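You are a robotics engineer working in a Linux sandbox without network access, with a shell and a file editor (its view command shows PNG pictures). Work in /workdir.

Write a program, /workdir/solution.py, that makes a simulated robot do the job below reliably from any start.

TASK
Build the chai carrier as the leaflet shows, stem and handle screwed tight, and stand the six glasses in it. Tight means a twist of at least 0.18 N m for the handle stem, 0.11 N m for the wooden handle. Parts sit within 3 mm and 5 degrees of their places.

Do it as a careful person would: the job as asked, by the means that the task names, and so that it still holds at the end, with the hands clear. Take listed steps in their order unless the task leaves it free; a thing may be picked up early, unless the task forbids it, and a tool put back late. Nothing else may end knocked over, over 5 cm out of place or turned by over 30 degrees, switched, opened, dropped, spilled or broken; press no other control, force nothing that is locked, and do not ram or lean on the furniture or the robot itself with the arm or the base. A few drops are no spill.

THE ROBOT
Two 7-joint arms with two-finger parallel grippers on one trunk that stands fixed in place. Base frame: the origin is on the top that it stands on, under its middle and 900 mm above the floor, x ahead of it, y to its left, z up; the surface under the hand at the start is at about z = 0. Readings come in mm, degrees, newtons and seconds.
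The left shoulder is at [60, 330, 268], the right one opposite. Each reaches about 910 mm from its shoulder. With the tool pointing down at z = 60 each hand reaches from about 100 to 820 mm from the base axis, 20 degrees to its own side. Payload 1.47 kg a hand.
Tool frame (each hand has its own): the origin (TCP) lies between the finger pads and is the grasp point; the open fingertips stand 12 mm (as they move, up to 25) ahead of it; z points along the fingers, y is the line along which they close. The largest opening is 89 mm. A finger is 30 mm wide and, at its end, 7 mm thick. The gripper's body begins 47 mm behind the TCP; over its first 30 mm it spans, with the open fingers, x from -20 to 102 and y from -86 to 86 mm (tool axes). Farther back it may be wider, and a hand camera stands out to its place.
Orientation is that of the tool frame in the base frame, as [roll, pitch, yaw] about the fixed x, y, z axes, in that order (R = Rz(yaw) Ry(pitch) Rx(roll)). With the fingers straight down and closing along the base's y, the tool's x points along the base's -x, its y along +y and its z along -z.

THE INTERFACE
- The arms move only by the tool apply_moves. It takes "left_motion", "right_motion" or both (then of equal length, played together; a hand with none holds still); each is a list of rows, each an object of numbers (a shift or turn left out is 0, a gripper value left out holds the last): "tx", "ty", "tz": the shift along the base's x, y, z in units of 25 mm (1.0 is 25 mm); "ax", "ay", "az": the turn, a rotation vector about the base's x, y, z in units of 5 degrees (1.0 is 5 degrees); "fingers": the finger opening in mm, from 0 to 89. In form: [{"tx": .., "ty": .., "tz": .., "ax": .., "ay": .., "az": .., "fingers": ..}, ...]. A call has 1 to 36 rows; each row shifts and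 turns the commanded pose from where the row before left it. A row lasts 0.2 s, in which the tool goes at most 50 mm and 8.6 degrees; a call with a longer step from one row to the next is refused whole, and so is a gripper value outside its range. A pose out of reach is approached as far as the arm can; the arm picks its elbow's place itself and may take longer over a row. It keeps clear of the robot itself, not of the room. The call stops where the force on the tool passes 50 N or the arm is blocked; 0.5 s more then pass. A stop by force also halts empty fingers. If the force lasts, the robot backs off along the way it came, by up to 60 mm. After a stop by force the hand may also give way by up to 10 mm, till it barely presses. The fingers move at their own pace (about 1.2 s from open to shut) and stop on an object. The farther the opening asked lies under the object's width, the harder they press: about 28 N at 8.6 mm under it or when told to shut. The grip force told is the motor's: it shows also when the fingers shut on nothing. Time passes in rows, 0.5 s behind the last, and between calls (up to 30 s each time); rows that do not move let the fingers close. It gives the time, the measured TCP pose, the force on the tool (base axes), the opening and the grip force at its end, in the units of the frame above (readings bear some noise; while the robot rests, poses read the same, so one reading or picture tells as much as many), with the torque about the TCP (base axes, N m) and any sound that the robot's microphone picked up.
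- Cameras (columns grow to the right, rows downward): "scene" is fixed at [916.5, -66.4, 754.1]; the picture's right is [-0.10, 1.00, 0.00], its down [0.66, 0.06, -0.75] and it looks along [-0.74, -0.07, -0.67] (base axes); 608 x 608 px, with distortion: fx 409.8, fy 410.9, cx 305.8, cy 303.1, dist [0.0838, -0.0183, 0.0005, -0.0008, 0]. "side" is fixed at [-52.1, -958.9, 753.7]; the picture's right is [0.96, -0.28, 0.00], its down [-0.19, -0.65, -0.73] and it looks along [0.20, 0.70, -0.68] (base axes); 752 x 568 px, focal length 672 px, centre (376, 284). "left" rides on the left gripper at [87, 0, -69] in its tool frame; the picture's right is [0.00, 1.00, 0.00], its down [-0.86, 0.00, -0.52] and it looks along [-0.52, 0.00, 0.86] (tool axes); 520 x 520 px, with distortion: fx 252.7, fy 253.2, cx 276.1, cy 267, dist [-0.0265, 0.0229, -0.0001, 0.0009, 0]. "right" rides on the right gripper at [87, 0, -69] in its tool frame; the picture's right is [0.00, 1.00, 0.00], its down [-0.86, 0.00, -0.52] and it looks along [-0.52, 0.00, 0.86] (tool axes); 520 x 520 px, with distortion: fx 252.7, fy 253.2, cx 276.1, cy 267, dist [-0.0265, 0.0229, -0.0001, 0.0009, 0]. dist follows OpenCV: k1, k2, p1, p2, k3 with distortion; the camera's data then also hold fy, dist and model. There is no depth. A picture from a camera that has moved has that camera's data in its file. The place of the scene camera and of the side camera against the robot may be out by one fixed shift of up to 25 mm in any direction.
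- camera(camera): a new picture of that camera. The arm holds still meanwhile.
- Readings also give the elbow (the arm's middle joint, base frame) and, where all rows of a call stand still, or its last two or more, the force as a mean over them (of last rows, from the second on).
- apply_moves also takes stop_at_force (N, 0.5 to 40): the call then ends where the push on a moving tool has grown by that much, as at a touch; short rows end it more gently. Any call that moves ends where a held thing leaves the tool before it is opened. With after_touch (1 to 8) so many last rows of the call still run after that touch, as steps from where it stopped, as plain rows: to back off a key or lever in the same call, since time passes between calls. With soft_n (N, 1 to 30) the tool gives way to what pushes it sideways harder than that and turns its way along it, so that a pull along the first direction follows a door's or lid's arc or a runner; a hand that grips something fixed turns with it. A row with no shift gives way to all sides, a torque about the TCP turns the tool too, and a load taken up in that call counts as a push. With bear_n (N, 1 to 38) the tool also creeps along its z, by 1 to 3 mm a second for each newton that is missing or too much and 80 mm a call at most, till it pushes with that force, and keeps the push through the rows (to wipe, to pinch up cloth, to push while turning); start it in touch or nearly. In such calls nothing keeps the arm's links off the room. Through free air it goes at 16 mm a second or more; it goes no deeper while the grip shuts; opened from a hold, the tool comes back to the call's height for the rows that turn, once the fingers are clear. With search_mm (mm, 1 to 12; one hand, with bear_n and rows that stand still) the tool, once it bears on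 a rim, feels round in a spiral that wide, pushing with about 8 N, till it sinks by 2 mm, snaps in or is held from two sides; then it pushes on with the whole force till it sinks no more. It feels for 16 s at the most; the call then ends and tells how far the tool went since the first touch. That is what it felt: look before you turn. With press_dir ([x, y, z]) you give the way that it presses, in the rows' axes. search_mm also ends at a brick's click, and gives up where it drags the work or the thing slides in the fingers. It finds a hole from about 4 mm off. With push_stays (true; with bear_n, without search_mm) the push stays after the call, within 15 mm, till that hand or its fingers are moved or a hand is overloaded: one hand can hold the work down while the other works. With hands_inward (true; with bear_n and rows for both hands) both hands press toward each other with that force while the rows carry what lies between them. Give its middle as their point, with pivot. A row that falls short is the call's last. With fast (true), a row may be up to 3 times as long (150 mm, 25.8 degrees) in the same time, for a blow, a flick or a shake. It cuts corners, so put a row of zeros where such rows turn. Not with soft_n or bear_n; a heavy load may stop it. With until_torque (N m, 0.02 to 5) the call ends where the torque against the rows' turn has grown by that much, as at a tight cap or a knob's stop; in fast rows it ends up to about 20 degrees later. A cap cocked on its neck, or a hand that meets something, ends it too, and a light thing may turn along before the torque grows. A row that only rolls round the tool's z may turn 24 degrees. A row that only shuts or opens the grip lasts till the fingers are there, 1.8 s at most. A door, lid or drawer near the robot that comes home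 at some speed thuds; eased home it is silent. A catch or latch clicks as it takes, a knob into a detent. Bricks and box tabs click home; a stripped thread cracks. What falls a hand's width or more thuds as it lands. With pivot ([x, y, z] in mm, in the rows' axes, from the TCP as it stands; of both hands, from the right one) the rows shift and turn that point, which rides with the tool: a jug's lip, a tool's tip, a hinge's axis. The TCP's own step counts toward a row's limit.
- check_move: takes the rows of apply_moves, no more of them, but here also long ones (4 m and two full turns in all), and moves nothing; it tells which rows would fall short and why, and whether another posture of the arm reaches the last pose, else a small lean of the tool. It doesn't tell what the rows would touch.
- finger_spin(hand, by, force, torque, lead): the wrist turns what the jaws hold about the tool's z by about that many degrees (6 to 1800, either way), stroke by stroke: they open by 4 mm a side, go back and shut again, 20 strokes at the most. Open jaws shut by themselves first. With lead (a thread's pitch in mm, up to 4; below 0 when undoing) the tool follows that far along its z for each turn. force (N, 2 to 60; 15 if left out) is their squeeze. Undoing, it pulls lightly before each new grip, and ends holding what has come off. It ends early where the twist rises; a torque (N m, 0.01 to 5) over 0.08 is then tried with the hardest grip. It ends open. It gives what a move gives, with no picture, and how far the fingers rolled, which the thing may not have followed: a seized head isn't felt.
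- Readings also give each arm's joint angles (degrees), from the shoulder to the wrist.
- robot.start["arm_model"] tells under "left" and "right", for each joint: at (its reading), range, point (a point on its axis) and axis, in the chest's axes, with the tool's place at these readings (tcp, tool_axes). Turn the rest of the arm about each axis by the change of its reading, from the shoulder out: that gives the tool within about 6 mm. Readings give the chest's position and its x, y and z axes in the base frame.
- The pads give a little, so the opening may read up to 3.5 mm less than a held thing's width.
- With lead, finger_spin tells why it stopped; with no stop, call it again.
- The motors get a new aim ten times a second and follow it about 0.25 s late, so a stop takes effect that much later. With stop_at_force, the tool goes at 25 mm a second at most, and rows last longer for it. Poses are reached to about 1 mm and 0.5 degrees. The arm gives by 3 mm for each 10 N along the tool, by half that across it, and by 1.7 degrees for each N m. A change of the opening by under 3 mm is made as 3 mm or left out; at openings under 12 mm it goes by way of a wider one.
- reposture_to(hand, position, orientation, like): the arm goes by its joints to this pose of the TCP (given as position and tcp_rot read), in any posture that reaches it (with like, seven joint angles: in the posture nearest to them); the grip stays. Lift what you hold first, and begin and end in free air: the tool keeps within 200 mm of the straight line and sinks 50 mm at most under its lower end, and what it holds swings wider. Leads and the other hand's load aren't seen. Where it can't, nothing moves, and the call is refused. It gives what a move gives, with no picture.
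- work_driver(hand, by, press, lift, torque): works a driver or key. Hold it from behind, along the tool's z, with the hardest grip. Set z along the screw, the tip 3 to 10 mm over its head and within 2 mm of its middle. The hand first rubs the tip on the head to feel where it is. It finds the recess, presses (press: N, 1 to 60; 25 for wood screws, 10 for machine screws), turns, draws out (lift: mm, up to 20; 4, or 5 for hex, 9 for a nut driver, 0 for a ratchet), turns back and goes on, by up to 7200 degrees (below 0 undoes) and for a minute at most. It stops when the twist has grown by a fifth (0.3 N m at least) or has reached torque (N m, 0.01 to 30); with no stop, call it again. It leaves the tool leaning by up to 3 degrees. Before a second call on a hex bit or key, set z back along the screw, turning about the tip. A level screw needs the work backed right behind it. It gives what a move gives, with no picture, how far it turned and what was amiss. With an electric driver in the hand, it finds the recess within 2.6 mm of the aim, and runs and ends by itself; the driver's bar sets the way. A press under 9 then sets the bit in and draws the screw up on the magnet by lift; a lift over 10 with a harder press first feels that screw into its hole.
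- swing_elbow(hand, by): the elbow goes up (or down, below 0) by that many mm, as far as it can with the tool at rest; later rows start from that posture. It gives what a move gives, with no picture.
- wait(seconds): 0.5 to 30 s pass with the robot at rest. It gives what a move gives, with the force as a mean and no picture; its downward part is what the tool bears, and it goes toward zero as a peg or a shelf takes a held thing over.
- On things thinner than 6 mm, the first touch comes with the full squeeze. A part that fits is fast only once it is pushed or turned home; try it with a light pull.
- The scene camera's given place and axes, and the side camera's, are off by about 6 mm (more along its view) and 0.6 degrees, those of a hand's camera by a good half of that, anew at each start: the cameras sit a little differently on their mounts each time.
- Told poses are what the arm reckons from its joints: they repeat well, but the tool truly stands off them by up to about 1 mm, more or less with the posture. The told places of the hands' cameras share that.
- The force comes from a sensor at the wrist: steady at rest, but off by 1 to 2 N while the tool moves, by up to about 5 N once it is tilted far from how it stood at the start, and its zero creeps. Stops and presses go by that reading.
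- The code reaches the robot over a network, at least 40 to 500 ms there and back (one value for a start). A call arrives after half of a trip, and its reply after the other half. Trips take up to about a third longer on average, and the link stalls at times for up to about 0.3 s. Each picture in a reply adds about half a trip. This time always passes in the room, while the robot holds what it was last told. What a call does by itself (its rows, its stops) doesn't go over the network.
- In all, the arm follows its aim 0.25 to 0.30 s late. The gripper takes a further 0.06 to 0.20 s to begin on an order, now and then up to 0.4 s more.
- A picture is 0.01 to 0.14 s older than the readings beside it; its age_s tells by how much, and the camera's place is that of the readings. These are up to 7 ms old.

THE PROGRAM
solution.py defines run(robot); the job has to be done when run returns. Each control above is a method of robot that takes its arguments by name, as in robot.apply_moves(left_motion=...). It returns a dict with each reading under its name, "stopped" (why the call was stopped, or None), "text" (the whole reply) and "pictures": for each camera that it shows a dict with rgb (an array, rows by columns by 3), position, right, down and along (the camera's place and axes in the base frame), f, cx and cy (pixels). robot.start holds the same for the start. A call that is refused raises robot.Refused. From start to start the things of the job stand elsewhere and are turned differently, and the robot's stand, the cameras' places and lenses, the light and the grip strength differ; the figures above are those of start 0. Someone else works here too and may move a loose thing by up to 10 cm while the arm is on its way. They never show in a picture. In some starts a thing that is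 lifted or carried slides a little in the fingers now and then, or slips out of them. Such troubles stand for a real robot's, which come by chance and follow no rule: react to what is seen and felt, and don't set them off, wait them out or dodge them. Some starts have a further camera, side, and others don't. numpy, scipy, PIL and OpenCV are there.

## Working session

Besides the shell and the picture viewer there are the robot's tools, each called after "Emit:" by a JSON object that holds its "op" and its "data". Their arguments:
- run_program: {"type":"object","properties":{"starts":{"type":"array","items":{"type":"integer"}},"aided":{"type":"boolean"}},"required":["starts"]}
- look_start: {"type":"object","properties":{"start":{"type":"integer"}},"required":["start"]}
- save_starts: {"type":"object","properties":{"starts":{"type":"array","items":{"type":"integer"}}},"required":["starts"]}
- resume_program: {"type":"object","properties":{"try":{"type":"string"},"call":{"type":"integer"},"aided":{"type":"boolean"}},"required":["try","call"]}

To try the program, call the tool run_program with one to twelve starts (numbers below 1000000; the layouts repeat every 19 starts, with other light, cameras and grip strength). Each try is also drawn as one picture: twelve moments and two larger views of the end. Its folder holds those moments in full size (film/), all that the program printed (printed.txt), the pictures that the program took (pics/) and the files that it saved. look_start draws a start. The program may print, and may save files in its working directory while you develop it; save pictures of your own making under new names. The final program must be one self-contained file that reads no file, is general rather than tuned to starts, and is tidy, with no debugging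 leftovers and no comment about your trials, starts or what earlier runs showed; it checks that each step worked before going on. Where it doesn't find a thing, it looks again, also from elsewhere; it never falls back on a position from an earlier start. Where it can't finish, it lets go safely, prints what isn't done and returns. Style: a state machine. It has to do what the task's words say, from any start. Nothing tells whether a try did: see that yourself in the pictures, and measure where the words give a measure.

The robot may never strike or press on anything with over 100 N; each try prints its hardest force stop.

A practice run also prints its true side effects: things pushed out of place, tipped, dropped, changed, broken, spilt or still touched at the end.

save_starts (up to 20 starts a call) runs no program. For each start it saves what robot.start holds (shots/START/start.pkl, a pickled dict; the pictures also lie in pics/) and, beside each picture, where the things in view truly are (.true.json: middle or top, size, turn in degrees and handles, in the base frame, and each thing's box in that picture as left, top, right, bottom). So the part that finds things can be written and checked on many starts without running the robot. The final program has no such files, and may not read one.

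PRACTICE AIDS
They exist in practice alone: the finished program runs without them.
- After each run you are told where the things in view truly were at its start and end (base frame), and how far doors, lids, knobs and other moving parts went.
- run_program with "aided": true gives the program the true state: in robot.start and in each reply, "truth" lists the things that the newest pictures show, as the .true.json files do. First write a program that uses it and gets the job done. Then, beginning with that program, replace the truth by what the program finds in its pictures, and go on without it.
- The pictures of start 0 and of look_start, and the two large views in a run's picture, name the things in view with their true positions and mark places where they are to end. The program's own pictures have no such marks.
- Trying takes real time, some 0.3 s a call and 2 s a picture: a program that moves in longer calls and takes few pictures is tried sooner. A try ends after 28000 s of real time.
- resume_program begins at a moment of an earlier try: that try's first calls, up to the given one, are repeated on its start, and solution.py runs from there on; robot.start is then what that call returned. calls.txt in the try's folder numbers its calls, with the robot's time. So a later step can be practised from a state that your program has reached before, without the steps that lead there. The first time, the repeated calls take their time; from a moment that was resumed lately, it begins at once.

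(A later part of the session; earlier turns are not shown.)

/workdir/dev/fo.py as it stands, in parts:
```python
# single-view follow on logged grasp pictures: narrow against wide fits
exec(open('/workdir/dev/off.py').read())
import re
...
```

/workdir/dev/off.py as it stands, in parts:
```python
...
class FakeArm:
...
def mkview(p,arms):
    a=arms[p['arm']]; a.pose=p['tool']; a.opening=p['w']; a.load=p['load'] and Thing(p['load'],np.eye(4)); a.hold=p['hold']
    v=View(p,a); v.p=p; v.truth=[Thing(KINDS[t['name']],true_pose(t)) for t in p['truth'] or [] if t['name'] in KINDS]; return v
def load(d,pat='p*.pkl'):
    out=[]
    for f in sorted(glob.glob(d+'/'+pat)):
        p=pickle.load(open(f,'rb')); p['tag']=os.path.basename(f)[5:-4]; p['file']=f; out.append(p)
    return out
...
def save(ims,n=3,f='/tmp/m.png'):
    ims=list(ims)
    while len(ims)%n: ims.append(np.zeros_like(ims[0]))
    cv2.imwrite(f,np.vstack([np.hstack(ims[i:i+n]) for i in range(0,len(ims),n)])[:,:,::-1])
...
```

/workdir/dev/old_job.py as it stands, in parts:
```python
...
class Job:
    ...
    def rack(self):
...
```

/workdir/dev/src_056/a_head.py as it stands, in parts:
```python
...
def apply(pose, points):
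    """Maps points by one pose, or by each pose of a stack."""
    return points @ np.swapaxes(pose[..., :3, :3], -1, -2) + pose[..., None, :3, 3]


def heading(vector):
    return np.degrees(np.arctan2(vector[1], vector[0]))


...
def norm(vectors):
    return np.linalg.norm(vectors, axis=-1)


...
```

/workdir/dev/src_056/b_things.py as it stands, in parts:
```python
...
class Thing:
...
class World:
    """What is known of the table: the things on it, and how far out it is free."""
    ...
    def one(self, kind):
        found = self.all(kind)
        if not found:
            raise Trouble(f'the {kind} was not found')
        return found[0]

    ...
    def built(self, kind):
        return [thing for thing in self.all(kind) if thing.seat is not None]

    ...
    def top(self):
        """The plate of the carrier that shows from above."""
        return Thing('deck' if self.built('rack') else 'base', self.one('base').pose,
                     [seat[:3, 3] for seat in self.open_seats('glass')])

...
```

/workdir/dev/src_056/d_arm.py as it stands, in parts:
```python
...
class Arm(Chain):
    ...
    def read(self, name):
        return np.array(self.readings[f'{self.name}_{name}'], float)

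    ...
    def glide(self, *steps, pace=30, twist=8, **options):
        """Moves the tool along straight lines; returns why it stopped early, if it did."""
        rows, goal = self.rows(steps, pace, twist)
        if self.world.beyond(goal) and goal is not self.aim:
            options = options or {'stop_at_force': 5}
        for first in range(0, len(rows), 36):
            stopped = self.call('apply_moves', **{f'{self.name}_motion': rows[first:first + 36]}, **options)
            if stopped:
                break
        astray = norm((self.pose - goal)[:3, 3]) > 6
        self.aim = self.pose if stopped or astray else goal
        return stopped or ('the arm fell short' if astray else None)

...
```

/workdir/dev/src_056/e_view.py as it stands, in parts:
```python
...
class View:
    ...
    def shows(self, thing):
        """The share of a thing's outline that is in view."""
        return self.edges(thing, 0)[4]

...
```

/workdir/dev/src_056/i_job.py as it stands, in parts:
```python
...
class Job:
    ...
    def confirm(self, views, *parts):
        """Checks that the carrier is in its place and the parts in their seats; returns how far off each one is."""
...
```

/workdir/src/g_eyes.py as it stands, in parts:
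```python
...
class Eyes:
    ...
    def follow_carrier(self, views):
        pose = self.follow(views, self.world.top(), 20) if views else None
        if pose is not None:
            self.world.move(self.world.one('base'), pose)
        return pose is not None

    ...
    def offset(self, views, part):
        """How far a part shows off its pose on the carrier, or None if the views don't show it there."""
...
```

View /workdir/runs/058_start435/film.png

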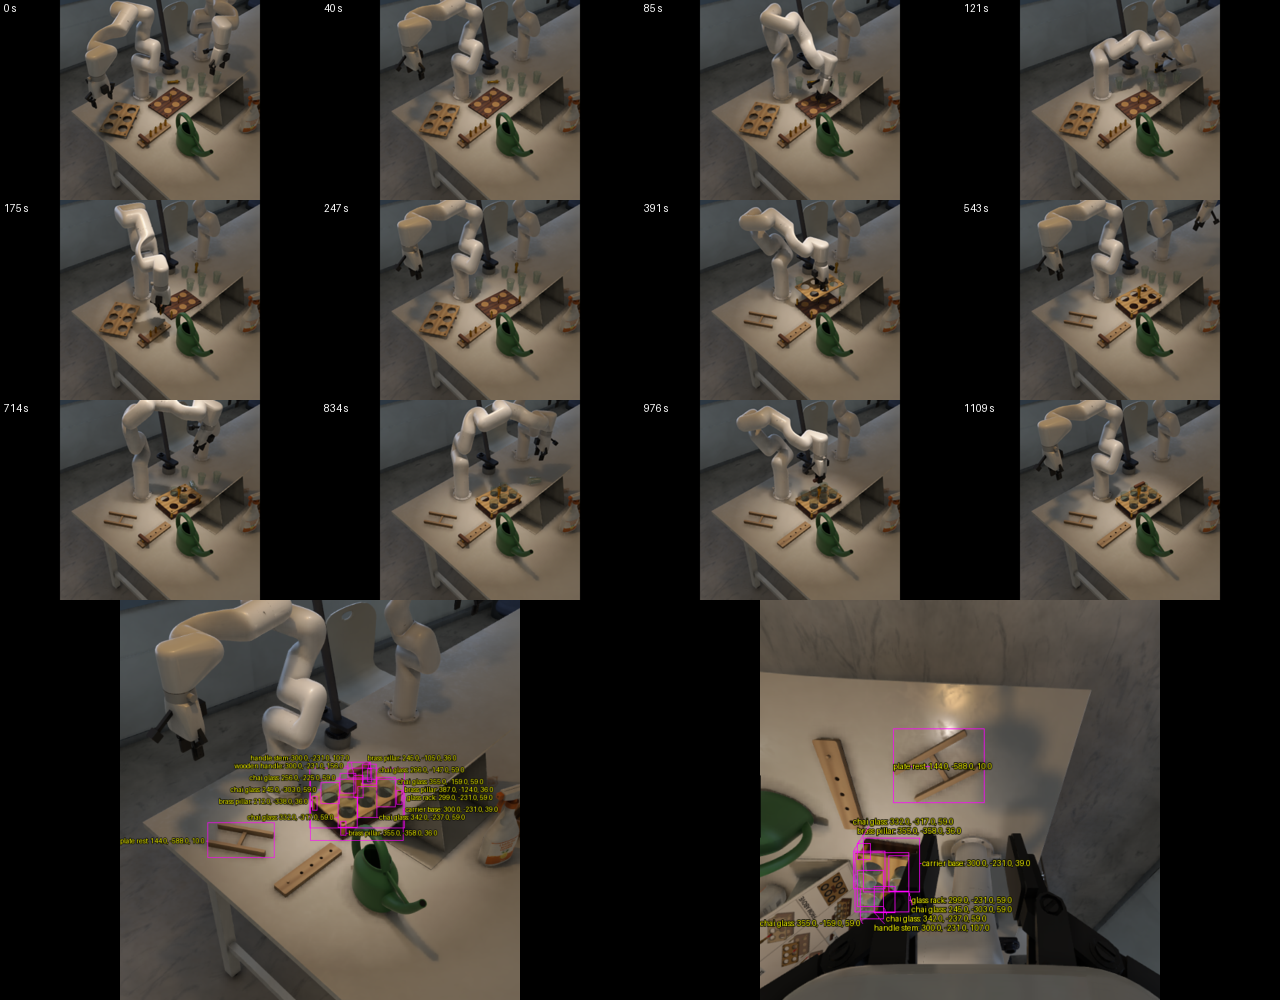

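```bash
mkdir -p /workdir/dev && cd /workdir && cat > dev/ends.py <<'EOF'
import numpy as np,sys
# start: base(x,y,yaw) rack(x,y,yaw) 4 pillars 6 glasses stem handle(x,y,yaw)
def check(s,b,r,ps,gs,st,h):
    best=None
    pts=np.array(ps+gs,float)
    def loc(p,c,a): 
        a=np.radians(a); return (np.array(p,float)-c)@np.array([[np.cos(a),-np.sin(a)],[np.sin(a),np.cos(a)]])
    C=np.array([(x,y) for x in(-118,118) for y in(-72,72)]);P=np.array([(x,y) for x in(0,-78,78) for y in(-44,44)])
    # refine the rounded base pose within its rounding from the pillars
    for dx in np.linspace(-.5,.5,5):
      for dy in np.linspace(-.5,.5,5):
        for da in np.linspace(-.5,.5,11):
            c=np.array(b[:2])+(dx,dy);e=np.linalg.norm(loc(ps,c,b[2]+da)[:,None]-C,axis=2).min(1)
            k=(e**2).sum()+((c-st)**2).sum()
            if best is None or k<best[0]: best=(k,c,b[2]+da,e)
    _,c,a,e=best
    g=np.linalg.norm(loc(gs,c,a)[:,None]-P,axis=2); w=lambda x:(x+90)%180-90
    print(s,'pillars %.1f'%e.max(),'rack %.1f/%d°'%(np.linalg.norm(r[:2]-c),w(r[2]-b[2])),'glasses',g.min(1).round(1),'distinct',len(set(g.argmin(1))),'handle %.1f/%d°'%(np.linalg.norm(h[:2]-c),w(h[2]-b[2])))
for line in open(sys.argv[1]):
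    v=[float(x) for x in line.replace('|',' ').split()]
    if v: check(int(v[0]),v[1:4],np.array(v[4:7]),[v[7+2*i:9+2*i] for i in range(4)],[v[15+2*i:17+2*i] for i in range(6)],np.array(v[27:29]),np.array(v[29:32]))
EOF
cat > dev/ends058.txt <<'EOF'
424 263 -109 -92 | 263 -109 88 | 330 -230 339 6 196 12 186 -224 | 304 -189 221 -29 219 -108 311 -32 307 -110 216 -183 | 263 -109 | 263 -109 89
425 303 -202 -90 | 303 -201 90 | 374 -320 375 -84 232 -83 231 -319 | 259 -201 348 -201 348 -281 259 -278 260 -122 348 -124 | 303 -202 | 303 -202 89
426 272 -187 -91 | 272 -187 89 | 341 -307 346 -71 202 -68 197 -304 | 227 -267 317 -108 315 -189 229 -187 229 -108 315 -266 | 272 -187 | 272 -187 89
427 292 -251 -161 | 292 -250 19 | 380 -144 426 -280 203 -357 157 -221 | 232 -318 277 -209 306 -292 379 -266 204 -234 351 -184 | 292 -251 | 292 -251 -175
428 294 -215 -99 | 294 -215 81 | 346 -343 241 -87 383 -110 204 -319 | 251 -208 238 -285 337 -222 350 -145 264 -130 325 -301 | 294 -215 | 294 -215 80
429 286 -195 -89 | 286 -195 91 | 361 -311 211 -79 355 -76 217 -315 | 334 -273 330 -194 242 -196 245 -274 331 -116 241 -118 | 286 -195 | 286 -195 90
430 272 -204 -91 | 272 -204 89 | 342 -323 346 -87 202 -85 199 -321 | 228 -125 228 -205 226 -282 316 -206 319 -127 316 -285 | 272 -204 | 272 -204 90
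431 210 -93 -75 | 210 -92 105 | 309 -189 250 40 111 4 170 -225 | 254 -82 167 -104 234 -6 189 -179 149 -28 272 -157 | 210 -93 | 210 -93 105
432 273 -103 -92 | 272 -104 88 | 339 -224 349 12 206 18 195 -218 | 232 -23 228 -103 314 -184 315 -106 225 -180 320 -29 | 273 -103 | 273 -103 87
433 253 -115 -83 | 252 -115 97 | 338 -223 310 11 167 -6 196 -240 | 208 -120 199 -41 219 -197 305 -187 296 -108 287 -32 | 253 -115 | 253 -115 97
434 272 -98 -90 | 272 -98 90 | 344 -216 344 20 200 20 201 -216 | 316 -20 229 -97 316 -97 228 -176 317 -174 228 -20 | 272 -98 | 272 -98 90
435 300 -231 -98 | 299 -231 82 | 355 -358 387 -124 245 -105 212 -338 | 256 -225 245 -303 266 -147 342 -237 355 -159 332 -317 | 300 -231 | 300 -231 81
EOF
python dev/ends.py dev/ends058.txt; for s in $(seq 424 435); do echo -n "$s: pics "; ls runs/058_start$s/pics/*.png | wc -l; done; cat dev/sheet.py; ls runs/058_start427/pics | head -8
```

```text
424 pillars 0.5 rack 0.2/0° glasses [0.5 1.  0.8 1.4 0.8 2.2] distinct 6 handle 0.2/1°
425 pillars 0.6 rack 0.5/0° glasses [0.3 1.2 1.9 1.3 1.4 0.7] distinct 6 handle 0.5/-1°
426 pillars 0.1 rack 0.7/0° glasses [2.7 2.4 0.8 1.5 0.6 1.2] distinct 6 handle 0.7/0°
427 pillars 0.5 rack 0.7/0° glasses [0.5 0.2 0.2 0.9 0.6 0.5] distinct 6 handle 0.7/-14°
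428 pillars 0.9 rack 0.6/0° glasses [1.  0.3 0.3 0.8 1.8 2.3] distinct 6 handle 0.6/-1°
429 pillars 0.5 rack 0.2/0° glasses [2.3 0.2 0.3 1.1 2.9 1. ] distinct 6 handle 0.2/-1°
430 pillars 0.6 rack 0.2/0° glasses [1.4 1.6 1.3 1.4 1.7 2.5] distinct 6 handle 0.2/1°
431 pillars 0.4 rack 0.5/0° glasses [1.5 0.6 0.9 2.1 1.1 0.1] distinct 6 handle 0.5/0°
432 pillars 0.6 rack 1.1/0° glasses [0.2 2.  1.5 1.8 1.  2. ] distinct 6 handle 0.5/-1°
433 pillars 0.6 rack 0.9/0° glasses [1.1 1.5 0.6 0.9 1.3 0.2] distinct 6 handle 0.6/0°
434 pillars 0.6 rack 0.2/0° glasses [0.1 1.3 1.  0.4 2.  0.1] distinct 6 handle 0.2/0°
435 pillars 0.6 rack 0.8/0° glasses [0.3 0.7 1.3 1.4 1.4 2.5] distinct 6 handle 0.4/-1°
424: pics 70
425: pics 68
426: pics 80
427: pics 75
428: pics 69
429: pics 68
430: pics 78
431: pics 99
432: pics 68
433: pics 73
434: pics 76
435: pics 97
# sheet.py RUN lo hi [size]: the program's pictures with numbers lo..hi
import sys,glob,os
from PIL import Image,ImageDraw
run,lo,hi=sys.argv[1],int(sys.argv[2]),int(sys.argv[3]); s=int(sys.argv[4]) if len(sys.argv)>4 else 400
fs=sorted([f for f in glob.glob(f'runs/{run}/pics/*.png') if lo<=int(os.path.basename(f).split('_')[0])<=hi],key=lambda f:int(os.path.basename(f).split('_')[0]))
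n=min(len(fs),1600//s); im=Image.new('RGB',(s*n,s*((len(fs)+n-1)//n)))
for i,f in enumerate(fs):
    p=Image.open(f).convert('RGB').resize((s,s)); ImageDraw.Draw(p).text((4,4),os.path.basename(f),fill='yellow'); im.paste(p,(i%n*s,i//n*s))
im.save('/tmp/sheet.png'); print([os.path.basename(f) for f in fs])
000_left.json
000_left.png
000_right.json
000_right.png
000_scene.json
000_scene.png
000_side.json
000_side.png
```

View /workdir/runs/058_start427/film.png

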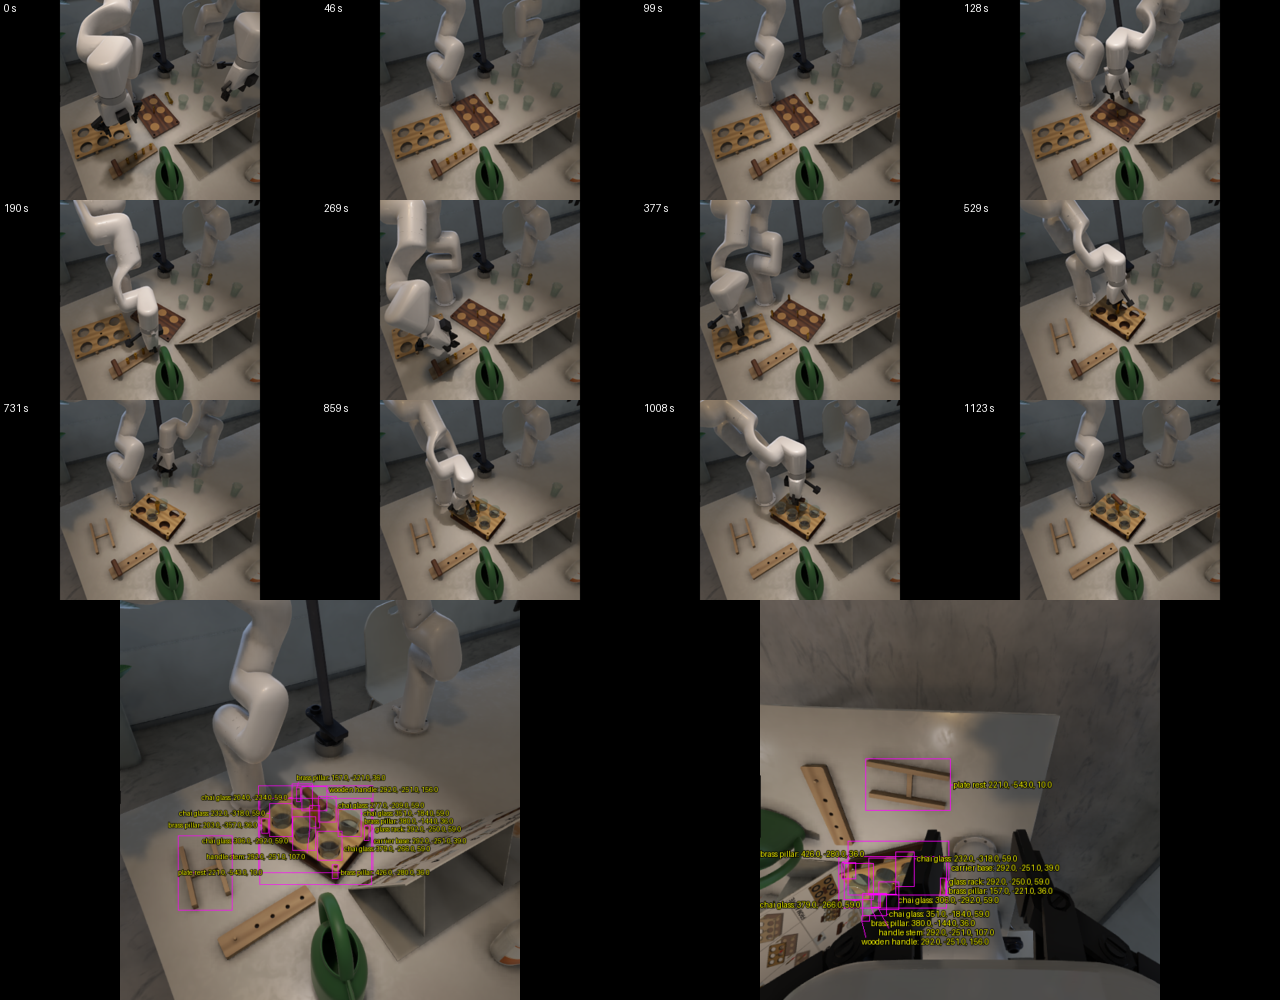

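```bash
cd /workdir && tail -n 85 runs/058_start427/calls.txt | awk '{printf "%s:%s:%s  ", $1,$2,substr($4,1,5)} END{print ""}'; echo; tail -n 70 runs/058_start428/calls.txt | awk '{printf "%s:%s:%s  ", $1,$2,substr($4,1,5)} END{print ""}'; ls runs/058_start427/pics | grep png | tail -12; ls runs/057_start281 | tail -8; cat dev/x_log.py
```

```text
429:918.9:apply  430:921.1:apply  431:923.2:apply  432:925.2:apply  433:925.6:camer  434:927.8:apply  435:932.0:repos  436:932.6:check  437:933.1:camer  438:935.7:apply  439:938.6:apply  440:940.4:apply  441:942.6:apply  442:944.9:apply  443:947.2:repos  444:949.5:repos  445:951.8:repos  446:952.3:check  447:952.8:camer  448:954.7:apply  449:956.8:apply  450:960.7:apply  451:961.9:apply  452:965.0:apply  453:966.3:apply  454:968.3:apply  455:969.5:apply  456:971.5:apply  457:972.8:apply  458:974.8:apply  459:976.6:apply  460:978.3:apply  461:980.1:apply  462:981.7:apply  463:984.7:apply  464:989.6:apply  465:991.4:apply  466:994.2:apply  467:999.1:apply  468:1001.0:apply  469:1003.8:apply  470:1008.2:apply  471:1010.0:apply  472:1012.8:apply  473:1017.6:apply  474:1019.5:apply  475:1022.4:apply  476:1027.2:apply  477:1029.2:apply  478:1032.1:apply  479:1036.9:apply  480:1038.7:apply  481:1043.9:apply  482:1049.2:apply  483:1051.0:apply  484:1057.0:apply  485:1061.9:apply  486:1063.7:apply  487:1066.3:apply  488:1068.0:apply  489:1070.4:apply  490:1071.8:apply  491:1075.5:repos  492:1075.9:check  493:1076.4:camer  494:1079.4:repos  495:1079.9:check  496:1080.4:camer  497:1087.9:repos  498:1088.5:check  499:1088.9:camer  500:1091.9:repos  501:1095.3:repos  502:1100.3:repos  503:1101.0:check  504:1101.4:camer  505:1106.0:repos  506:1110.2:repos  507:1110.8:check  508:1111.2:camer  509:1114.1:repos  510:1114.6:check  511:1115.1:camer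  512:1119.0:repos  513:1122.4:repos  

431:763.2:camer  432:764.6:apply  433:766.3:apply  434:769.9:apply  435:770.9:apply  436:773.6:apply  437:774.6:apply  438:776.3:apply  439:777.3:apply  440:779.0:apply  441:780.0:apply  442:781.8:apply  443:782.7:apply  444:783.6:apply  445:785.4:apply  446:786.7:apply  447:788.1:apply  448:789.4:apply  449:793.8:apply  450:795.4:apply  451:798.0:apply  452:802.6:apply  453:804.2:apply  454:806.8:apply  455:811.3:apply  456:813.0:apply  457:815.5:apply  458:820.1:apply  459:821.7:apply  460:824.3:apply  461:828.8:apply  462:830.6:apply  463:833.1:apply  464:837.7:apply  465:839.2:apply  466:844.9:apply  467:849.0:apply  468:850.8:apply  469:855.8:apply  470:860.4:apply  471:862.0:apply  472:867.8:apply  473:869.1:apply  474:870.5:apply  475:872.4:apply  476:873.5:apply  477:876.2:repos  478:878.0:repos  479:878.2:check  480:878.4:camer  481:880.9:repos  482:881.1:check  483:881.3:camer  484:888.4:repos  485:888.6:check  486:888.9:camer  487:892.3:repos  488:894.8:repos  489:899.6:repos  490:899.8:check  491:900.0:camer  492:904.2:repos  493:908.1:repos  494:908.3:check  495:908.5:camer  496:911.0:repos  497:911.2:check  498:911.4:camer  499:914.9:repos  500:918.0:repos  
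458_right.png
467_right.png
474_right.png
483_right.png
487_right.png
497_right.png
546_right.png
549_right.png
552_right.png
557_left.png
561_left.png
564_left.png
p095_sweep.pkl
p096_sweep.pkl
p097_sweep.pkl
p098_sweep.pkl
p099_sweep.pkl
pics
printed.txt
solution.py
# ---- development logging (never in the final file)
import pickle, time, traceback
np.set_printoptions(precision=1,suppress=True,linewidth=200)
KINDS={'carrier base':'base','glass rack':'rack','brass pillar':'pillar','chai glass':'glass','handle stem':'stem','wooden handle':'handle'}
LOG=open('log.txt','w',buffering=1); J=[None]; N=[0]; TRUTH=[[]]; SEEN={}; T0=time.time()
def log(*a): print('%6.1f'%J[0].arms[0].readings['clock'],*a,file=LOG)
def desc(x):
    if isinstance(x,Thing): return f'{x.kind}{x.middle.round(0)}'
    if isinstance(x,Arm): return x.name
    if isinstance(x,Plan): return f'plan({x.cost:.0f},{x.arm.name},g{x.grip.cost:.0f})'
    if isinstance(x,np.ndarray) and x.shape==(4,4): return f'{x[:3,3]}'
    if isinstance(x,(str,int,float,bool,np.floating,np.bool_)) or x is None: return str(round(x,1) if isinstance(x,float) else x)
    return ''
def trace(cls,name,after=None,before=True):
    f=getattr(cls,name)
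    def g(s,*a,**k):
        if before: log(name,*[desc(x) for x in a])
        try: r=f(s,*a,**k)
        except Trouble as t:
            if not getattr(t,'told',0): t.told=1; log('TROUBLE in',name,':',t)
            raise
        if after: after(s,r,*a)
        return r
    setattr(cls,name,g)
for n in 'shift_rack survey clear_site fit_part start_thread screw_tight stand_glass verify recover give_up'.split(): trace(Job,n)
for n in 'put_back set_aside slide_base roll_out retake slide'.split(): trace(Hands,n)
def true_of(kind,c):
    ts=[t for t in TRUTH[0] if KINDS[t['name']]==kind]
    return min(ts,key=lambda t:norm(t['centre']-c)) if ts else None
def cmp(thing,pose=None):
    th=Thing(thing.kind,thing.pose if pose is None else pose); t=true_of(th.kind,th.middle)
    return '' if not t else f"true-est {t['centre']-th.middle} yaw {t['yaw']} est {heading(th.pose[:,0]):.1f} tilt {t['tilt']}"
trace(Hands,'grasp',lambda s,r,thing,plan: log('  grasped w',plan.arm.opening,'hold',plan.arm.hold[:3,3],'F',plan.arm.read('wrist_force'),'q',plan.arm.posture))
trace(Hands,'insert',lambda s,r,arm,pose,*a: log('  inserted off',(r-pose)[:2,3],'F',arm.read('wrist_force'),'T',arm.readings[arm.name+'_torque']),False)
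trace(Hands,'lower',lambda s,r,arm,pose: log('  lowered %.1f'%r,'SLID' if abs(r)>2.5 else '',(arm.pose@arm.hold-pose)[:2,3],'F',arm.read('wrist_force')),False)
trace(Eyes,'follow',lambda s,r,views,thing,*a: log('  follow',desc(thing),'LOST' if r is None else ('moved %s '%(r-thing.pose)[:2,3]+cmp(thing,r)),'score %.2f seen %.2f'%LAST[0][1:]),False)
trace(Eyes,'offset',lambda s,r,views,thing: (r is not None or len(views)==1 or thing.seat is not None) and log('  shows',desc(thing),r is not None,'score %.2f'%LAST[0].score,(LAST[0].pose-thing.pose)[:3,3],cmp(thing)),False)
def _insp(s,r,a):
    th=Thing(a.load.kind,a.pose@a.hold); t=true_of(th.kind,th.middle)
    d=None if not t else (t['centre']-th.middle)@a.pose[:3,:3]
    log('  inspect',a.hold[:3,3],'w',a.opening,'true-est(tool)',d,'tilt',t and t['tilt'],'est tilt %.1f'%np.degrees(np.arccos(min(1,th.pose[2,2]))),'MISSED' if t and norm(d)>3.5 else '')
trace(Eyes,'inspect',_insp,False)
trace(Hands,'enter',lambda s,r,arm,pose,*a: (r is None or norm((r-pose)[:2,3])>.1 or abs(r-pose).max()>.001) and log('  PECKS',None if r is None else (r-pose)[:2,3]),False)
trace(Eyes,'newcomers',lambda s,r,*a: r and log('  NEWCOMER',desc(s.world.things[-1]),cmp(s.world.things[-1])),False)
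trace(Eyes,'find_parts',lambda s,r,*a: log('  parts',r,*[desc(t)+'*'*(t.seat is not None)+'_'*(not t.upright) for t in s.world.things if t.kind in COUNTS]),False)
LAST=[Sighting(np.eye(4),0,0)]; _fit=fit
def fit(*a,**k): LAST[0]=_fit(*a,**k); return LAST[0]
def _look(s,arm):
    r=s.robot.camera(camera=arm.name); d=dict(r['pictures'][arm.name]); TRUTH[0]=[t for t in r.get('truth') or [] if t['name'] in KINDS]
    tag=[f.name for f in traceback.extract_stack() if f.name in('run','roll_out','sweep','circle_base','grasp','carry','inspect','fetch','fit_part','stand_glass')][-1]; tag={'fit_part':'confirm','stand_glass':'confirm'}.get(tag,tag)
    d.update(truth=r.get('truth'),tool=arm.pose,w=arm.opening,arm=arm.name,load=arm.load and arm.load.kind,hold=arm.hold,mount=arm.mount,
             world=[(t.kind,t.pose,t.seat) for t in s.world.things],clock=arm.readings['clock'])
    pickle.dump(d,open(f'p{N[0]:03d}_{tag}.pkl','wb'))
    if tag not in('sweep','circle_base'): log('  picture',N[0],tag)
    N[0]+=1; return View(r['pictures'][arm.name],arm)
Eyes.look=_look
_call=Arm.call; CALLS=open('moves.txt','w',buffering=1)
def _c(s,control,**k):
    try: r=_call(s,control,**k)
    except Refusal as t: log('  REFUSED',t,s.name,s.posture,'->',np.array(k.get('like',[])),'other',s.other.posture); raise
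    R=s.readings; snd=[l for l in R['text'].split('\n') if 'sound' in l or 'heard' in l]
    print('%6.1f'%R['clock'],control,s.name,len(k.get(s.name+'_motion',[])),{x:k[x] for x in k if x in('stop_at_force','until_torque')},s.pose[:3,3],'w',s.opening,'F',s.read('wrist_force'),'T',R[s.name+'_torque'],'q',s.posture,(r or '')[:70],snd or '',file=CALLS)
    if snd or r and not(set(k)&{'stop_at_force','until_torque'}) or r and 'left the' in r: log('  EVENT',control,r,snd,s.pose[:3,3])
    return r
Arm.call=_c
_screw=Hands.screw
def _s(s,arm):
    p=arm.load; y=heading(p.seat[:,0])
    try: _screw(s,arm)
    finally: log('  screwed',p.kind,'turned %.0f'%p.turned,'yaw %.0f -> %.0f'%(y,heading(p.seat[:,0])),'T',arm.readings[arm.name+'_torque'],'z',arm.pose[2,3])
Hands.screw=_s
def run(robot):
    j=J[0]=Job(robot)
    try: j.run()
    finally: log('END troubles',len(j.troubles),'real %.0f cpu %.0f'%(time.time()-T0,time.process_time())); print('troubles',len(j.troubles))
Job.MOST_TROUBLES=9
_next=Job.next_step
def _n(s):
    if s.arms[0].readings['clock']>2200: s.troubles+=['dev time limit']*9
    return _next(s)
Job.next_step=_n
```

```bash
cd /workdir && grep -H "screwed handle" runs/0{3,4,5}*/log.txt 2>/dev/null | sed 's#runs/##; s#/log.txt:##' | awk '{print $1,$6,$8,$10,$14}' | tail -n 70 | column -c 200; python - <<'EOF'
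import pickle,glob
p=pickle.load(open(sorted(glob.glob('/workdir/runs/057_start281/p*_sweep.pkl'))[-3],'rb'))
print(p['truth'][:3])
EOF
```

```text
[{'name': 'carrier base', 'centre': [256.0, -113.0, 39.0], 'size': [260.0, 168.0, 78.0], 'yaw': -83.0, 'tilt': 0, 'foot_top_z': [0.0, 78.0]}, {'name': 'glass rack', 'centre': [256.0, -113.0, 59.0], 'size': [260.0, 168.0, 6.0], 'yaw': 97.0, 'tilt': 0, 'foot_top_z': [56.0, 62.0]}, {'name': 'brass pillar', 'centre': [342.0, -221.0, 36.0], 'size': [14.0, 14.0, 60.0], 'yaw': 97.0, 'tilt': 0, 'foot_top_z': [6.0, 66.0]}]bash: column: command not found
```

```bash
cd /workdir && grep -H "screwed handle" runs/0{3,4,5}*/log.txt 2>/dev/null | sed 's#runs/##; s#/log.txt:##; s#_start#/#' | python -c "
import sys,re
for l in sys.stdin:
    m=re.search(r'^(\S+?) *[\d.]+ +screwed handle turned (\S+) yaw (\S+) -> (\S+) T \[(.*)\]',l)
    print(l.split()[0][:7],m.group(2),m.group(3),m.group(4),m.group(5).split(',')[-1].strip(),end=' | ')
"
```

```text
030/107 1439 -8 -7 0.15 | 031/111 1433 -8 -1 0.21 | 031/113 1433 -8 -1 0.16 | 031/117 1433 172 179 0.17 | 031/122 195 -8 157 -0.02 | 035/191 1436 82 86 0.16 | 035/192 1437 -98 -95 0.15 | 035/195 1432 -98 -90 0.16 | 035/199 1587 82 -65 0.2 | 035/200 1438 -98 -96 0.19 | 035/202 1432 -98 -90 0.18 | 035/203 1433 -98 -91 0.14 | 035/204 1434 -98 -92 0.15 | 035/205 1434 -98 -92 0.19 | 035/207 1439 -98 -97 0.18 | 036/193 1432 82 90 0.17 | 036/202 1434 -98 -92 0.19 | 036/205 1432 -98 -90 0.18 | 036/208 1432 -98 -90 0.17 | 036/209 1438 -98 -96 0.19 | 036/210 1431 82 91 0.13 | 036/213 1566 82 -44 0.16 | 036/215 1439 -98 -97 0.19 | 036/216 1436 -98 -94 0.16 | 036/217 1437 -98 -95 0.18 | 036/220 1434 -98 -92 0.2 | 036/225 1430 -98 -88 0.16 | 044/250 1438 81 83 0.16 | 044/251 1435 81 86 0.22 | 044/252 1434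 -99 -93 0.15 | 044/253 1430 -99 -89 0.17 | 044/254 1454 -99 -113 0.22 | 044/255 1431 -99 -90 0.17 | 044/256 1426 81 95 0.15 | 044/257 1437 -99 -96 0.15 | 044/258 1437 -99 -96 0.18 | 044/259 1431 -99 -90 0.2 | 044/260 1434 -99 -93 0.17 | 044/261 1428 -99 -87 0.15 | 057/281 1433 -99 -92 0.18 | 057/282 1434 -99 -94 0.17 | 057/283 1432 -99 -91 0.17 | 057/284 1436 -99 -95 0.18 | 057/285 1436 81 85 0.18 | 057/286 1437 81 84 0.2 | 057/287 1430 -99 -89 0.18 | 057/288 1432 81 89 0.14 | 
```

```bash
cd /workdir && for r in 044_start254 044_start255 036_start213; do echo == $r; t=$(grep "screw_tight" runs/$r/log.txt | tail -1 | awk '{print $1}'); n=$(awk -v t=$t '$1==t{print NR}' runs/$r/moves.txt | tail -1); sed -n "$((n-7)),$((n+4))p" runs/$r/moves.txt | sed 's/apply_moves//; s/ q \[.*\]//' | cut -c1-175; done
```

```text
== 044_start254
 814.4  right 8 {'stop_at_force': 3} [ 291.8 -203.5  190.9] w 23.9 F [ 0.3 -0.2 -0.6] T [0.03, 0.05, 0.03]  
 816.3  right 7 {'stop_at_force': 3} [ 291.6 -203.9  182.8] w 23.9 F [ 0.4 -0.1 -0.2] T [0.0, 0.02, 0.02] stopped in row 6 (right hand): the force on the tool changed by as mu
 817.1  right 1 {} [ 291.4 -203.9  185.8] w 23.9 F [ 0.3  0.1 -0.5] T [-0.02, 0.04, 0.01]  
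 819.8  right 10 {} [ 300.5 -204.7  181.7] w 23.9 F [1.4 0.2 2.3] T [-0.02, -0.05, 0.02]  
 821.2  right 9 {'stop_at_force': 4} [ 300.8 -204.5  180.6] w 23.9 F [ 2.2 -0.1 -1.3] T [0.07, 0.03, 0.03] stopped in row 4 (right hand): the force on the tool changed by as m
 822.5  right 3 {} [ 300.7 -204.5  180.8] w 23.9 F [ 3.7 -0.9  0.1] T [0.07, -0.04, 0.02]  
 824.5  right 9 {'stop_at_force': 4} [ 301.1 -204.9  177.1] w 23.9 F [ 3.4 -0.2 -1. ] T [0.08, -0.1, 0.04] stopped in row 7 (right hand): the force on the tool changed by as m
 825.7  right 3 {} [ 301.4 -204.7  176.8] w 23.9 F [ 4.6 -0.1 -1. ] T [0.02, -0.09, 0.03]  
 827.0  right 3 {'until_torque': 0.10008} [ 301.5 -204.9  176.3] w 23.9 F [ 4.8  0.  -0.6] T [-0.08, -0.05, 0.03]  
 831.5  right 15 {} [ 299.6 -205.   176.2] w 44.0 F [ 0.3 -0.3  0. ] T [0.04, 0.07, 0.03]  
 833.2  right 1 {} [ 300.6 -205.7  176.1] w 23.9 F [ 2.8 -1.9  0. ] T [0.02, -0.06, 0.01]  
 836.1  right 9 {'until_torque': 0.10008} [ 302.3 -203.1  175.7] w 23.9 F [7.7 3.1 0. ] T [0.13, -0.23, 0.05]  
== 044_start255
 695.5  right 1 {} [ 286.4 -200.5  184.7] w 24.0 F [-0.4  0.5 -0.5] T [-0.07, -0.06, 0.01]  
 697.3  right 5 {} [ 286.2 -199.   181.1] w 24.0 F [-2.9  0.5  4.6] T [-0.05, 0.05, 0.02]  
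 698.2  right 1 {} [ 286.1 -198.9  181. ] w 24.0 F [-1.7  1.8  3.7] T [-0.02, 0.01, 0.01]  
 699.2  right 1 {} [ 284.9 -198.5  178.9] w 24.0 F [-0.1  0.6 -0.6] T [-0.09, -0.03, 0.02]  
 700.9  right 9 {'stop_at_force': 4} [ 284.9 -198.7  175.9] w 24.0 F [-0.2  0.6  0.1] T [-0.05, -0.04, 0.02] stopped in row 5 (right hand): the force on the tool changed by as
 702.3  right 3 {} [ 284.9 -198.7  175.9] w 24.0 F [-1.5  0.   2.8] T [-0.07, -0.03, 0.0]  
 703.6  right 4 {'stop_at_force': 4} [ 284.9 -198.7  175.9] w 24.0 F [-0.4  0.6  0.5] T [-0.06, -0.06, 0.0] stopped in row 3 (right hand): the force on the tool changed by as 
 705.0  right 3 {} [ 284.9 -198.7  175.9] w 24.0 F [-1.2  0.   2.8] T [-0.08, 0.01, -0.01]  
 706.3  right 3 {'until_torque': 0.10008} [ 285.  -198.7  175.8] w 24.0 F [-1.4  0.3  2.8] T [-0.09, -0.02, 0.03]  
 710.6  right 15 {} [ 285.2 -198.8  173.7] w 44.0 F [-0.1  0.6  0. ] T [-0.08, -0.01, 0.03]  
 712.1  right 1 {} [ 285.2 -198.9  174. ] w 24.0 F [-0.1  0.5  0.2] T [-0.08, -0.01, 0.02]  
 714.7  right 9 {'until_torque': 0.10008} [ 285.  -199.1  173.3] w 24.0 F [-0.3  0.5  0. ] T [-0.07, -0.04, -0.01]  
== 036_start213
 693.0  right 1 {} [203.3 -85.8 184. ] w 23.9 F [ 0.2 -0.1 -0.4] T [0.01, 0.03, 0.0]  
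 694.6  right 5 {} [203.1 -83.7 182.3] w 23.9 F [-0.5 -0.9  5.7] T [-0.06, 0.04, 0.01]  
 695.4  right 1 {} [202.6 -84.6 183.9] w 23.9 F [-0.1 -0.2 -0.5] T [0.02, 0.0, 0.01]  
 697.0  right 5 {} [201.9 -83.5 181.2] w 23.9 F [-1.3 -1.2  5. ] T [-0.06, 0.04, 0.0]  
 697.8  right 1 {} [202.  -84.5 184. ] w 23.9 F [-0.1 -0.3 -0.2] T [0.03, -0.02, 0.0]  
 699.5  right 6 {} [200.4 -85.3 179.3] w 23.9 F [ 0.1  0.1 -0.2] T [-0.03, -0.01, 0.0]  
 700.9  right 9 {'stop_at_force': 4} [200.7 -85.  177.8] w 23.9 F [ 0.  -0.3  0.2] T [0.04, 0.0, 0.0] stopped in row 4 (right hand): the force on the tool changed by as muc 
 701.6  right 1 {} [200.6 -85.  177.8] w 23.9 F [ 1.7 -3.   2.7] T [0.0, -0.08, 0.0]  
 704.5  right 9 {'until_torque': 0.10008} [201.  -84.3 175.8] w 23.9 F [ 2.3  2.5 -1. ] T [0.07, -0.05, 0.03]  
 708.5  right 15 {} [200.2 -85.1 175.6] w 44.1 F [ 0.2 -0.5  0.2] T [0.07, 0.03, 0.01]  
 710.0  right 1 {} [200.7 -85.1 175.7] w 23.9 F [ 2.4 -0.6  0.2] T [-0.04, -0.03, 0.0]  
 712.5  right 9 {'until_torque': 0.10008} [200.9 -85.  175.4] w 23.9 F [4.4 0.  1.6] T [-0.05, 0.04, 0.03]  
```

```bash
cd /workdir && export OMP_NUM_THREADS=1 && cat > /tmp/gl.py <<'EOF'
import pickle,glob,numpy as np,os
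np.set_printoptions(precision=1,suppress=True,linewidth=190)
C=np.array([(x,y) for x in(-118,118) for y in(-72,72)]);P=np.array([(x,y) for x in(0,-78,78) for y in(-44,44)])
def loc(p,c,a):
    a=np.radians(a); return (np.array(p,float)-c)@np.array([[np.cos(a),-np.sin(a)],[np.sin(a),np.cos(a)]])
def offs(tr):
    g=lambda n,z:[t['centre'][:2] for t in tr if t['name']==n and abs(t['centre'][2]-z)<3]
    b=[t for t in tr if t['name']=='carrier base']; ps=g('brass pillar',36); gs=g('chai glass',59)
    if not b or len(ps)<2 or not gs: return {}
    b=b[0]; best=None
    for dx in np.linspace(-.5,.5,5):
      for dy in np.linspace(-.5,.5,5):
        for da in np.linspace(-.5,.5,7):
            c=np.array(b['centre'][:2])+(dx,dy);e=np.linalg.norm(loc(ps,c,b['yaw']+da)[:,None]-C,axis=2).min(1)
            k=(e**2).sum()+dx*dx+dy*dy
            if best is None or k<best[0]: best=(k,c,b['yaw']+da)
    d=loc(gs,best[1],best[2])[:,None]-P; i=np.linalg.norm(d,axis=2).argmin(1)
    return {int(k):d[n,k] for n,k in enumerate(i) if np.linalg.norm(d[n,k])<10}
first=[];last=[]
for run in sorted(glob.glob('runs/057*')+glob.glob('runs/044*')+glob.glob('runs/036*')):
    seq={}
    for f in sorted(glob.glob(run+'/p*.pkl')):
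        if not ('confirm' in f or 'sweep' in f): continue
        p=pickle.load(open(f,'rb'))
        if not p.get('truth'): continue
        n=sum(k=='glass' and s is not None for k,_,s in p['world'])
        for k,d in offs(p['truth']).items(): seq.setdefault(k,[]).append((n,d))
    for k,s in seq.items():
        n0=s[0][0]; a=[d for n,d in s if n==n0]; first.append(a[min(len(a)-1,2)] if n0<6 else a[0]); last.append(s[-1][1])
first=np.array(first);last=np.array(last); nf=np.linalg.norm(first,axis=1); nl=np.linalg.norm(last,axis=1)
print(len(nf)); bins=np.arange(0,4.1,.5)
print('placed',np.histogram(nf,bins)[0],'end',np.histogram(nl,bins)[0],'moved',np.histogram(np.linalg.norm(last-first,axis=1),bins)[0])
for a,b in zip(first[nl>2.2],last[nl>2.2]): print(a,b,end=' | ')
EOF
python /tmp/gl.py
```

```text
192
placed [22 41 53 46 21  6  3  0] end [22 45 69 31 20  4  1  0] moved [71 90 17  3  9  1  1  0]
[2.9 0.5] [2.9 0.5] | [0.5 2. ] [1.1 2.7] | [1.6 1.5] [2.1 1.3] | [-1.8 -0.8] [-2.3 -0.9] | [-1.7 -1.1] [-1.7 -1.6] | [-0.2 -2. ] [-0.2 -2.5] | [-1.9  1.7] [-2.2  2.4] | [-1.5  0.2] [-2.1  0.7] | [ 0.5 -2. ] [ 1.1 -2. ] | [-0.8  1.6] [-0.8  2.6] | [-0.8  2.4] [-0.8  2.4] | [ 2.  -0.6] [ 2.4 -0.1] | [1.8 0. ] [2.4 0.5] | [1.3 1.5] [1.9 1.6] | [0.3 3.1] [-0.1  2.9] | [-1.1  1. ] [-2.1  1.2] | 
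```

```bash
cd /workdir && export OMP_NUM_THREADS=1 && cat > /tmp/gl2.py <<'EOF'
exec(open('dev/off.py').read())
src=open('/tmp/gl.py').read(); exec(src[:src.index('first=[]')])
rows=[]
for run in sorted(glob.glob('runs/057*')+glob.glob('runs/044*')):
    for f in sorted(glob.glob(run+'/p*confirm.pkl')):
        p=pickle.load(open(f,'rb'))
        if not p.get('truth') or not any(k=='glass' and s is not None for k,_,s in p['world']): continue
        arms={n:FakeArm(n) for n in('right','left')}; arms['right'].trunk=[]; arms[p['arm']].mount=p['mount']
        w=World()
        for k,pose,seat in p['world']:
            t=Thing(k,pose); t.seat=seat; t.tight=True; w.things.append(t)
        v=mkview(p,arms); e=Eyes(None,w,list(arms.values()))
        g=min(w.built('glass'),key=lambda g:norm((g.place-apply(p['tool'],np.array([[0,0,160.]]))[0])[:2])*0+norm((g.place-p['tool'][:3,3])[:2]))
        b0=w.one('base').pose.copy(); ok=e.follow_carrier([v]); o=e.offset([v],g)
        k=int(norm(P-g.seat[:2,3]).argmin()); d=offs(p['truth']).get(k)
        tb=[t for t in p['truth'] if t['name']=='carrier base']
        if o is None or d is None: continue
        B=w.one('base').pose
        flip=1 if np.cos(np.radians(heading(B[:,0])-tb[0]['yaw']))>0 else -1
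        if flip<0:
            k=int(norm(P+g.seat[:2,3]).argmin()); d=offs(p['truth']).get(k)
            if d is None: continue
        dw=B[:2,:2]@(d*flip); T=p['tool'][:2,:2]; T=T/norm(T.T)
        rows.append([len(w.built('glass')),*(o[:2]@T),*(dw@T),*((B-b0)[:2,3]@T),np.degrees(np.arccos(-p['tool'][2,2])),v.shows(w.top()),p['arm']=='left'])
r=np.array(rows); np.save('/tmp/r.npy',r); np.set_printoptions(precision=2)
print(len(r)); err=r[:,3:5]-r[:,1:3]
print('seen mean',r[:,1:3].mean(0),'sd',r[:,1:3].std(0)); print('true mean',r[:,3:5].mean(0),'sd',r[:,3:5].std(0)); print('true-seen mean',err.mean(0),'sd',err.std(0)); print('carrier shift',r[:,5:7].mean(0),r[:,5:7].std(0))
for n in range(1,7): m=r[:,0]==n; print(n,m.sum(),err[m].mean(0),err[m].std(0),'true',norm(r[m,3:5]).mean().round(2))
for l in(0,1): m=r[:,9]==l; print('left',l,m.sum(),err[m].mean(0),err[m].std(0))
print('corr',[np.corrcoef(r[:,1+i],r[:,3+i])[0,1].round(2) for i in(0,1)])
EOF
time python /tmp/gl2.py
```

```text
90
seen mean [0.01 0.11] sd [0.93 0.84]
true mean [0.16 0.16] sd [1.13 1.08]
true-seen mean [0.15 0.05] sd [0.52 0.55]
carrier shift [ 0.06 -0.02] [0.21 0.21]
1 3 [-0.05 -0.2 ] [0.07 0.38] true 0.59
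2 28 [0.05 0.15] [0.51 0.48] true 1.44
3 3 [ 0.75 -0.01] [0.33 0.34] true 1.27
4 4 [0.51 0.34] [0.15 0.41] true 1.21
5 23 [ 0.19 -0.22] [0.57 0.53] true 1.3
6 29 [0.13 0.15] [0.5  0.58] true 1.49
left 0 57 [0.23 0.18] [0.52 0.51]
left 1 33 [ 0.03 -0.18] [0.51 0.54]
corr [np.float64(0.89), np.float64(0.86)]
real	0m15.880s
user	0m15.478s
sys	0m0.284s
```

```bash
cd /workdir && cat > /tmp/gl3.py <<'EOF'
import glob,re,numpy as np
np.set_printoptions(precision=1,suppress=True,linewidth=190)
allv=[];seqs=[]
for f in sorted(glob.glob('runs/0[45]*/log.txt')+glob.glob('runs/03[5-9]*/log.txt')):
    cur=None
    for l in open(f):
        w=l.split()
        if len(w)>1 and w[1] in('stand_glass','verify','survey','start_thread','recover'):
            if cur: seqs.append(cur)
            cur=[] if w[1]=='stand_glass' else None
        m=re.search(r'shows glass.*True score \S+ \[([^\]]*)\]',l)
        if m and cur is not None: cur.append(np.array([float(x) for x in m.group(1).split()])[:2])
n=[np.linalg.norm(s,axis=1) for s in seqs]; b=np.arange(0,4.1,.25)
print(len(seqs),'tries',np.bincount([len(s) for s in seqs]))
print(b); print('first',np.histogram([x[0] for x in n],b)[0]); print('final',np.histogram([x[-1] for x in n],b)[0])
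for s in seqs:
    if len(s)==3: print(np.array(s).ravel())
EOF
python /tmp/gl3.py
```

```text
266 tries [  0 210  56]
[0.  0.2 0.5 0.8 1.  1.2 1.5 1.8 2.  2.2 2.5 2.8 3.  3.2 3.5 3.8 4. ]
first [ 9 16 32 42 50 40 36 18 11  5  3  2  1  0  1  0]
final [25 40 39 47 52 41  9  4  3  2  2  1  0  0  1  0]
```

```bash
cd /workdir && sed -i "s#sorted(glob.glob('runs/0\[45\]\*/log.txt')+glob.glob('runs/03\[5-9\]\*/log.txt'))#sorted(glob.glob(__import__('sys').argv[1]))#" /tmp/gl3.py && for g in 'runs/035*/log.txt' 'runs/036*/log.txt' 'runs/044*/log.txt' 'runs/057*/log.txt'; do python /tmp/gl3.py "$g" | grep -v '^\[0\. '; done; grep -h "shows glass.*True" runs/057*/log.txt | awk '{print}' | sed -n 1,3p | cut -c1-160;  grep -H "shows glass.*True" runs/0{35,36,44,57}*/log.txt | python -c "
import sys,re,numpy as np
for l in sys.stdin:
    m=re.search(r'score (\S+) \[([^\]]*)\]',l); v=np.array(m.group(2).split(),float)
    if np.linalg.norm(v)>2.6: print(l[5:17],l.split()[1] if l.split()[0].endswith(':') else '',m.group(1),v,l[m.end():].strip()[:60])
"
```

```text
72 tries [ 0 72]
first [ 2  4  7 12 18 11  6  3  3  2  2  1  0  0  1  0]
final [ 2  4  7 12 18 11  6  3  3  2  2  1  0  0  1  0]
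72 tries [ 0 48 24]
first [ 3  5  6  8 17  9 11  8  3  2  0  0  0  0  0  0]
final [ 8 15  8 12 18 10  1  0  0  0  0  0  0  0  0  0]
72 tries [ 0 53 19]
first [ 4  6 15 10 10  6 11  5  2  1  1  1  0  0  0  0]
final [11 13 18 11 11  6  1  1  0  0  0  0  0  0  0  0]
48 tries [ 0 35 13]
first [ 0  1  4 11  5 13  8  2  3  0  0  0  1  0  0  0]
final [ 4  8  6 11  5 13  1  0  0  0  0  0  0  0  0  0]
 616.6   shows glass[ 300. -107.   58.] True score 0.52 [ 0.1 -1.5  0. ] true-est [-1.  -3.   0.5] yaw -34.0 est -7.9 tilt 0
 633.0   shows glass[ 300. -107.   58.] True score 0.48 [ 0.4 -0.2  0. ] true-est [-0.1 -2.1  0.5] yaw -34.0 est -7.9 tilt 0
 808.6   shows glass[ 212. -121.   58.] True score 0.60 [ 1.3 -1.4 -0. ] true-est [ 1.6 -0.4  0.5] yaw 59.0 est 171.9 tilt 0
035_start192 835.6 0.75 [-1.1  3.4  0. ] true-est [-1.6  3.2  0.5] yaw -69.0 est 59.7 tilt 0
035_start192  0.45 [ 2.5 -1.4  0. ] true-est [ 1.6 -1.2  0.5] yaw -149.0 est -120.3 tilt 0
035_start205 670.3 0.32 [ 1.2  2.6 -0. ] true-est [-1.   4.   0.5] yaw 153.0 est 142.6 tilt 0
044_start261 568.7 0.47 [1.5 2.4 0. ] true-est [ 1.4 -0.1  0.5] yaw 39.0 est -17.2 tilt 0
057_start287  0.54 [-1.7  2.5  0. ] true-est [-0.7  2.9  0.5] yaw -123.0 est 135.1 tilt 0
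```

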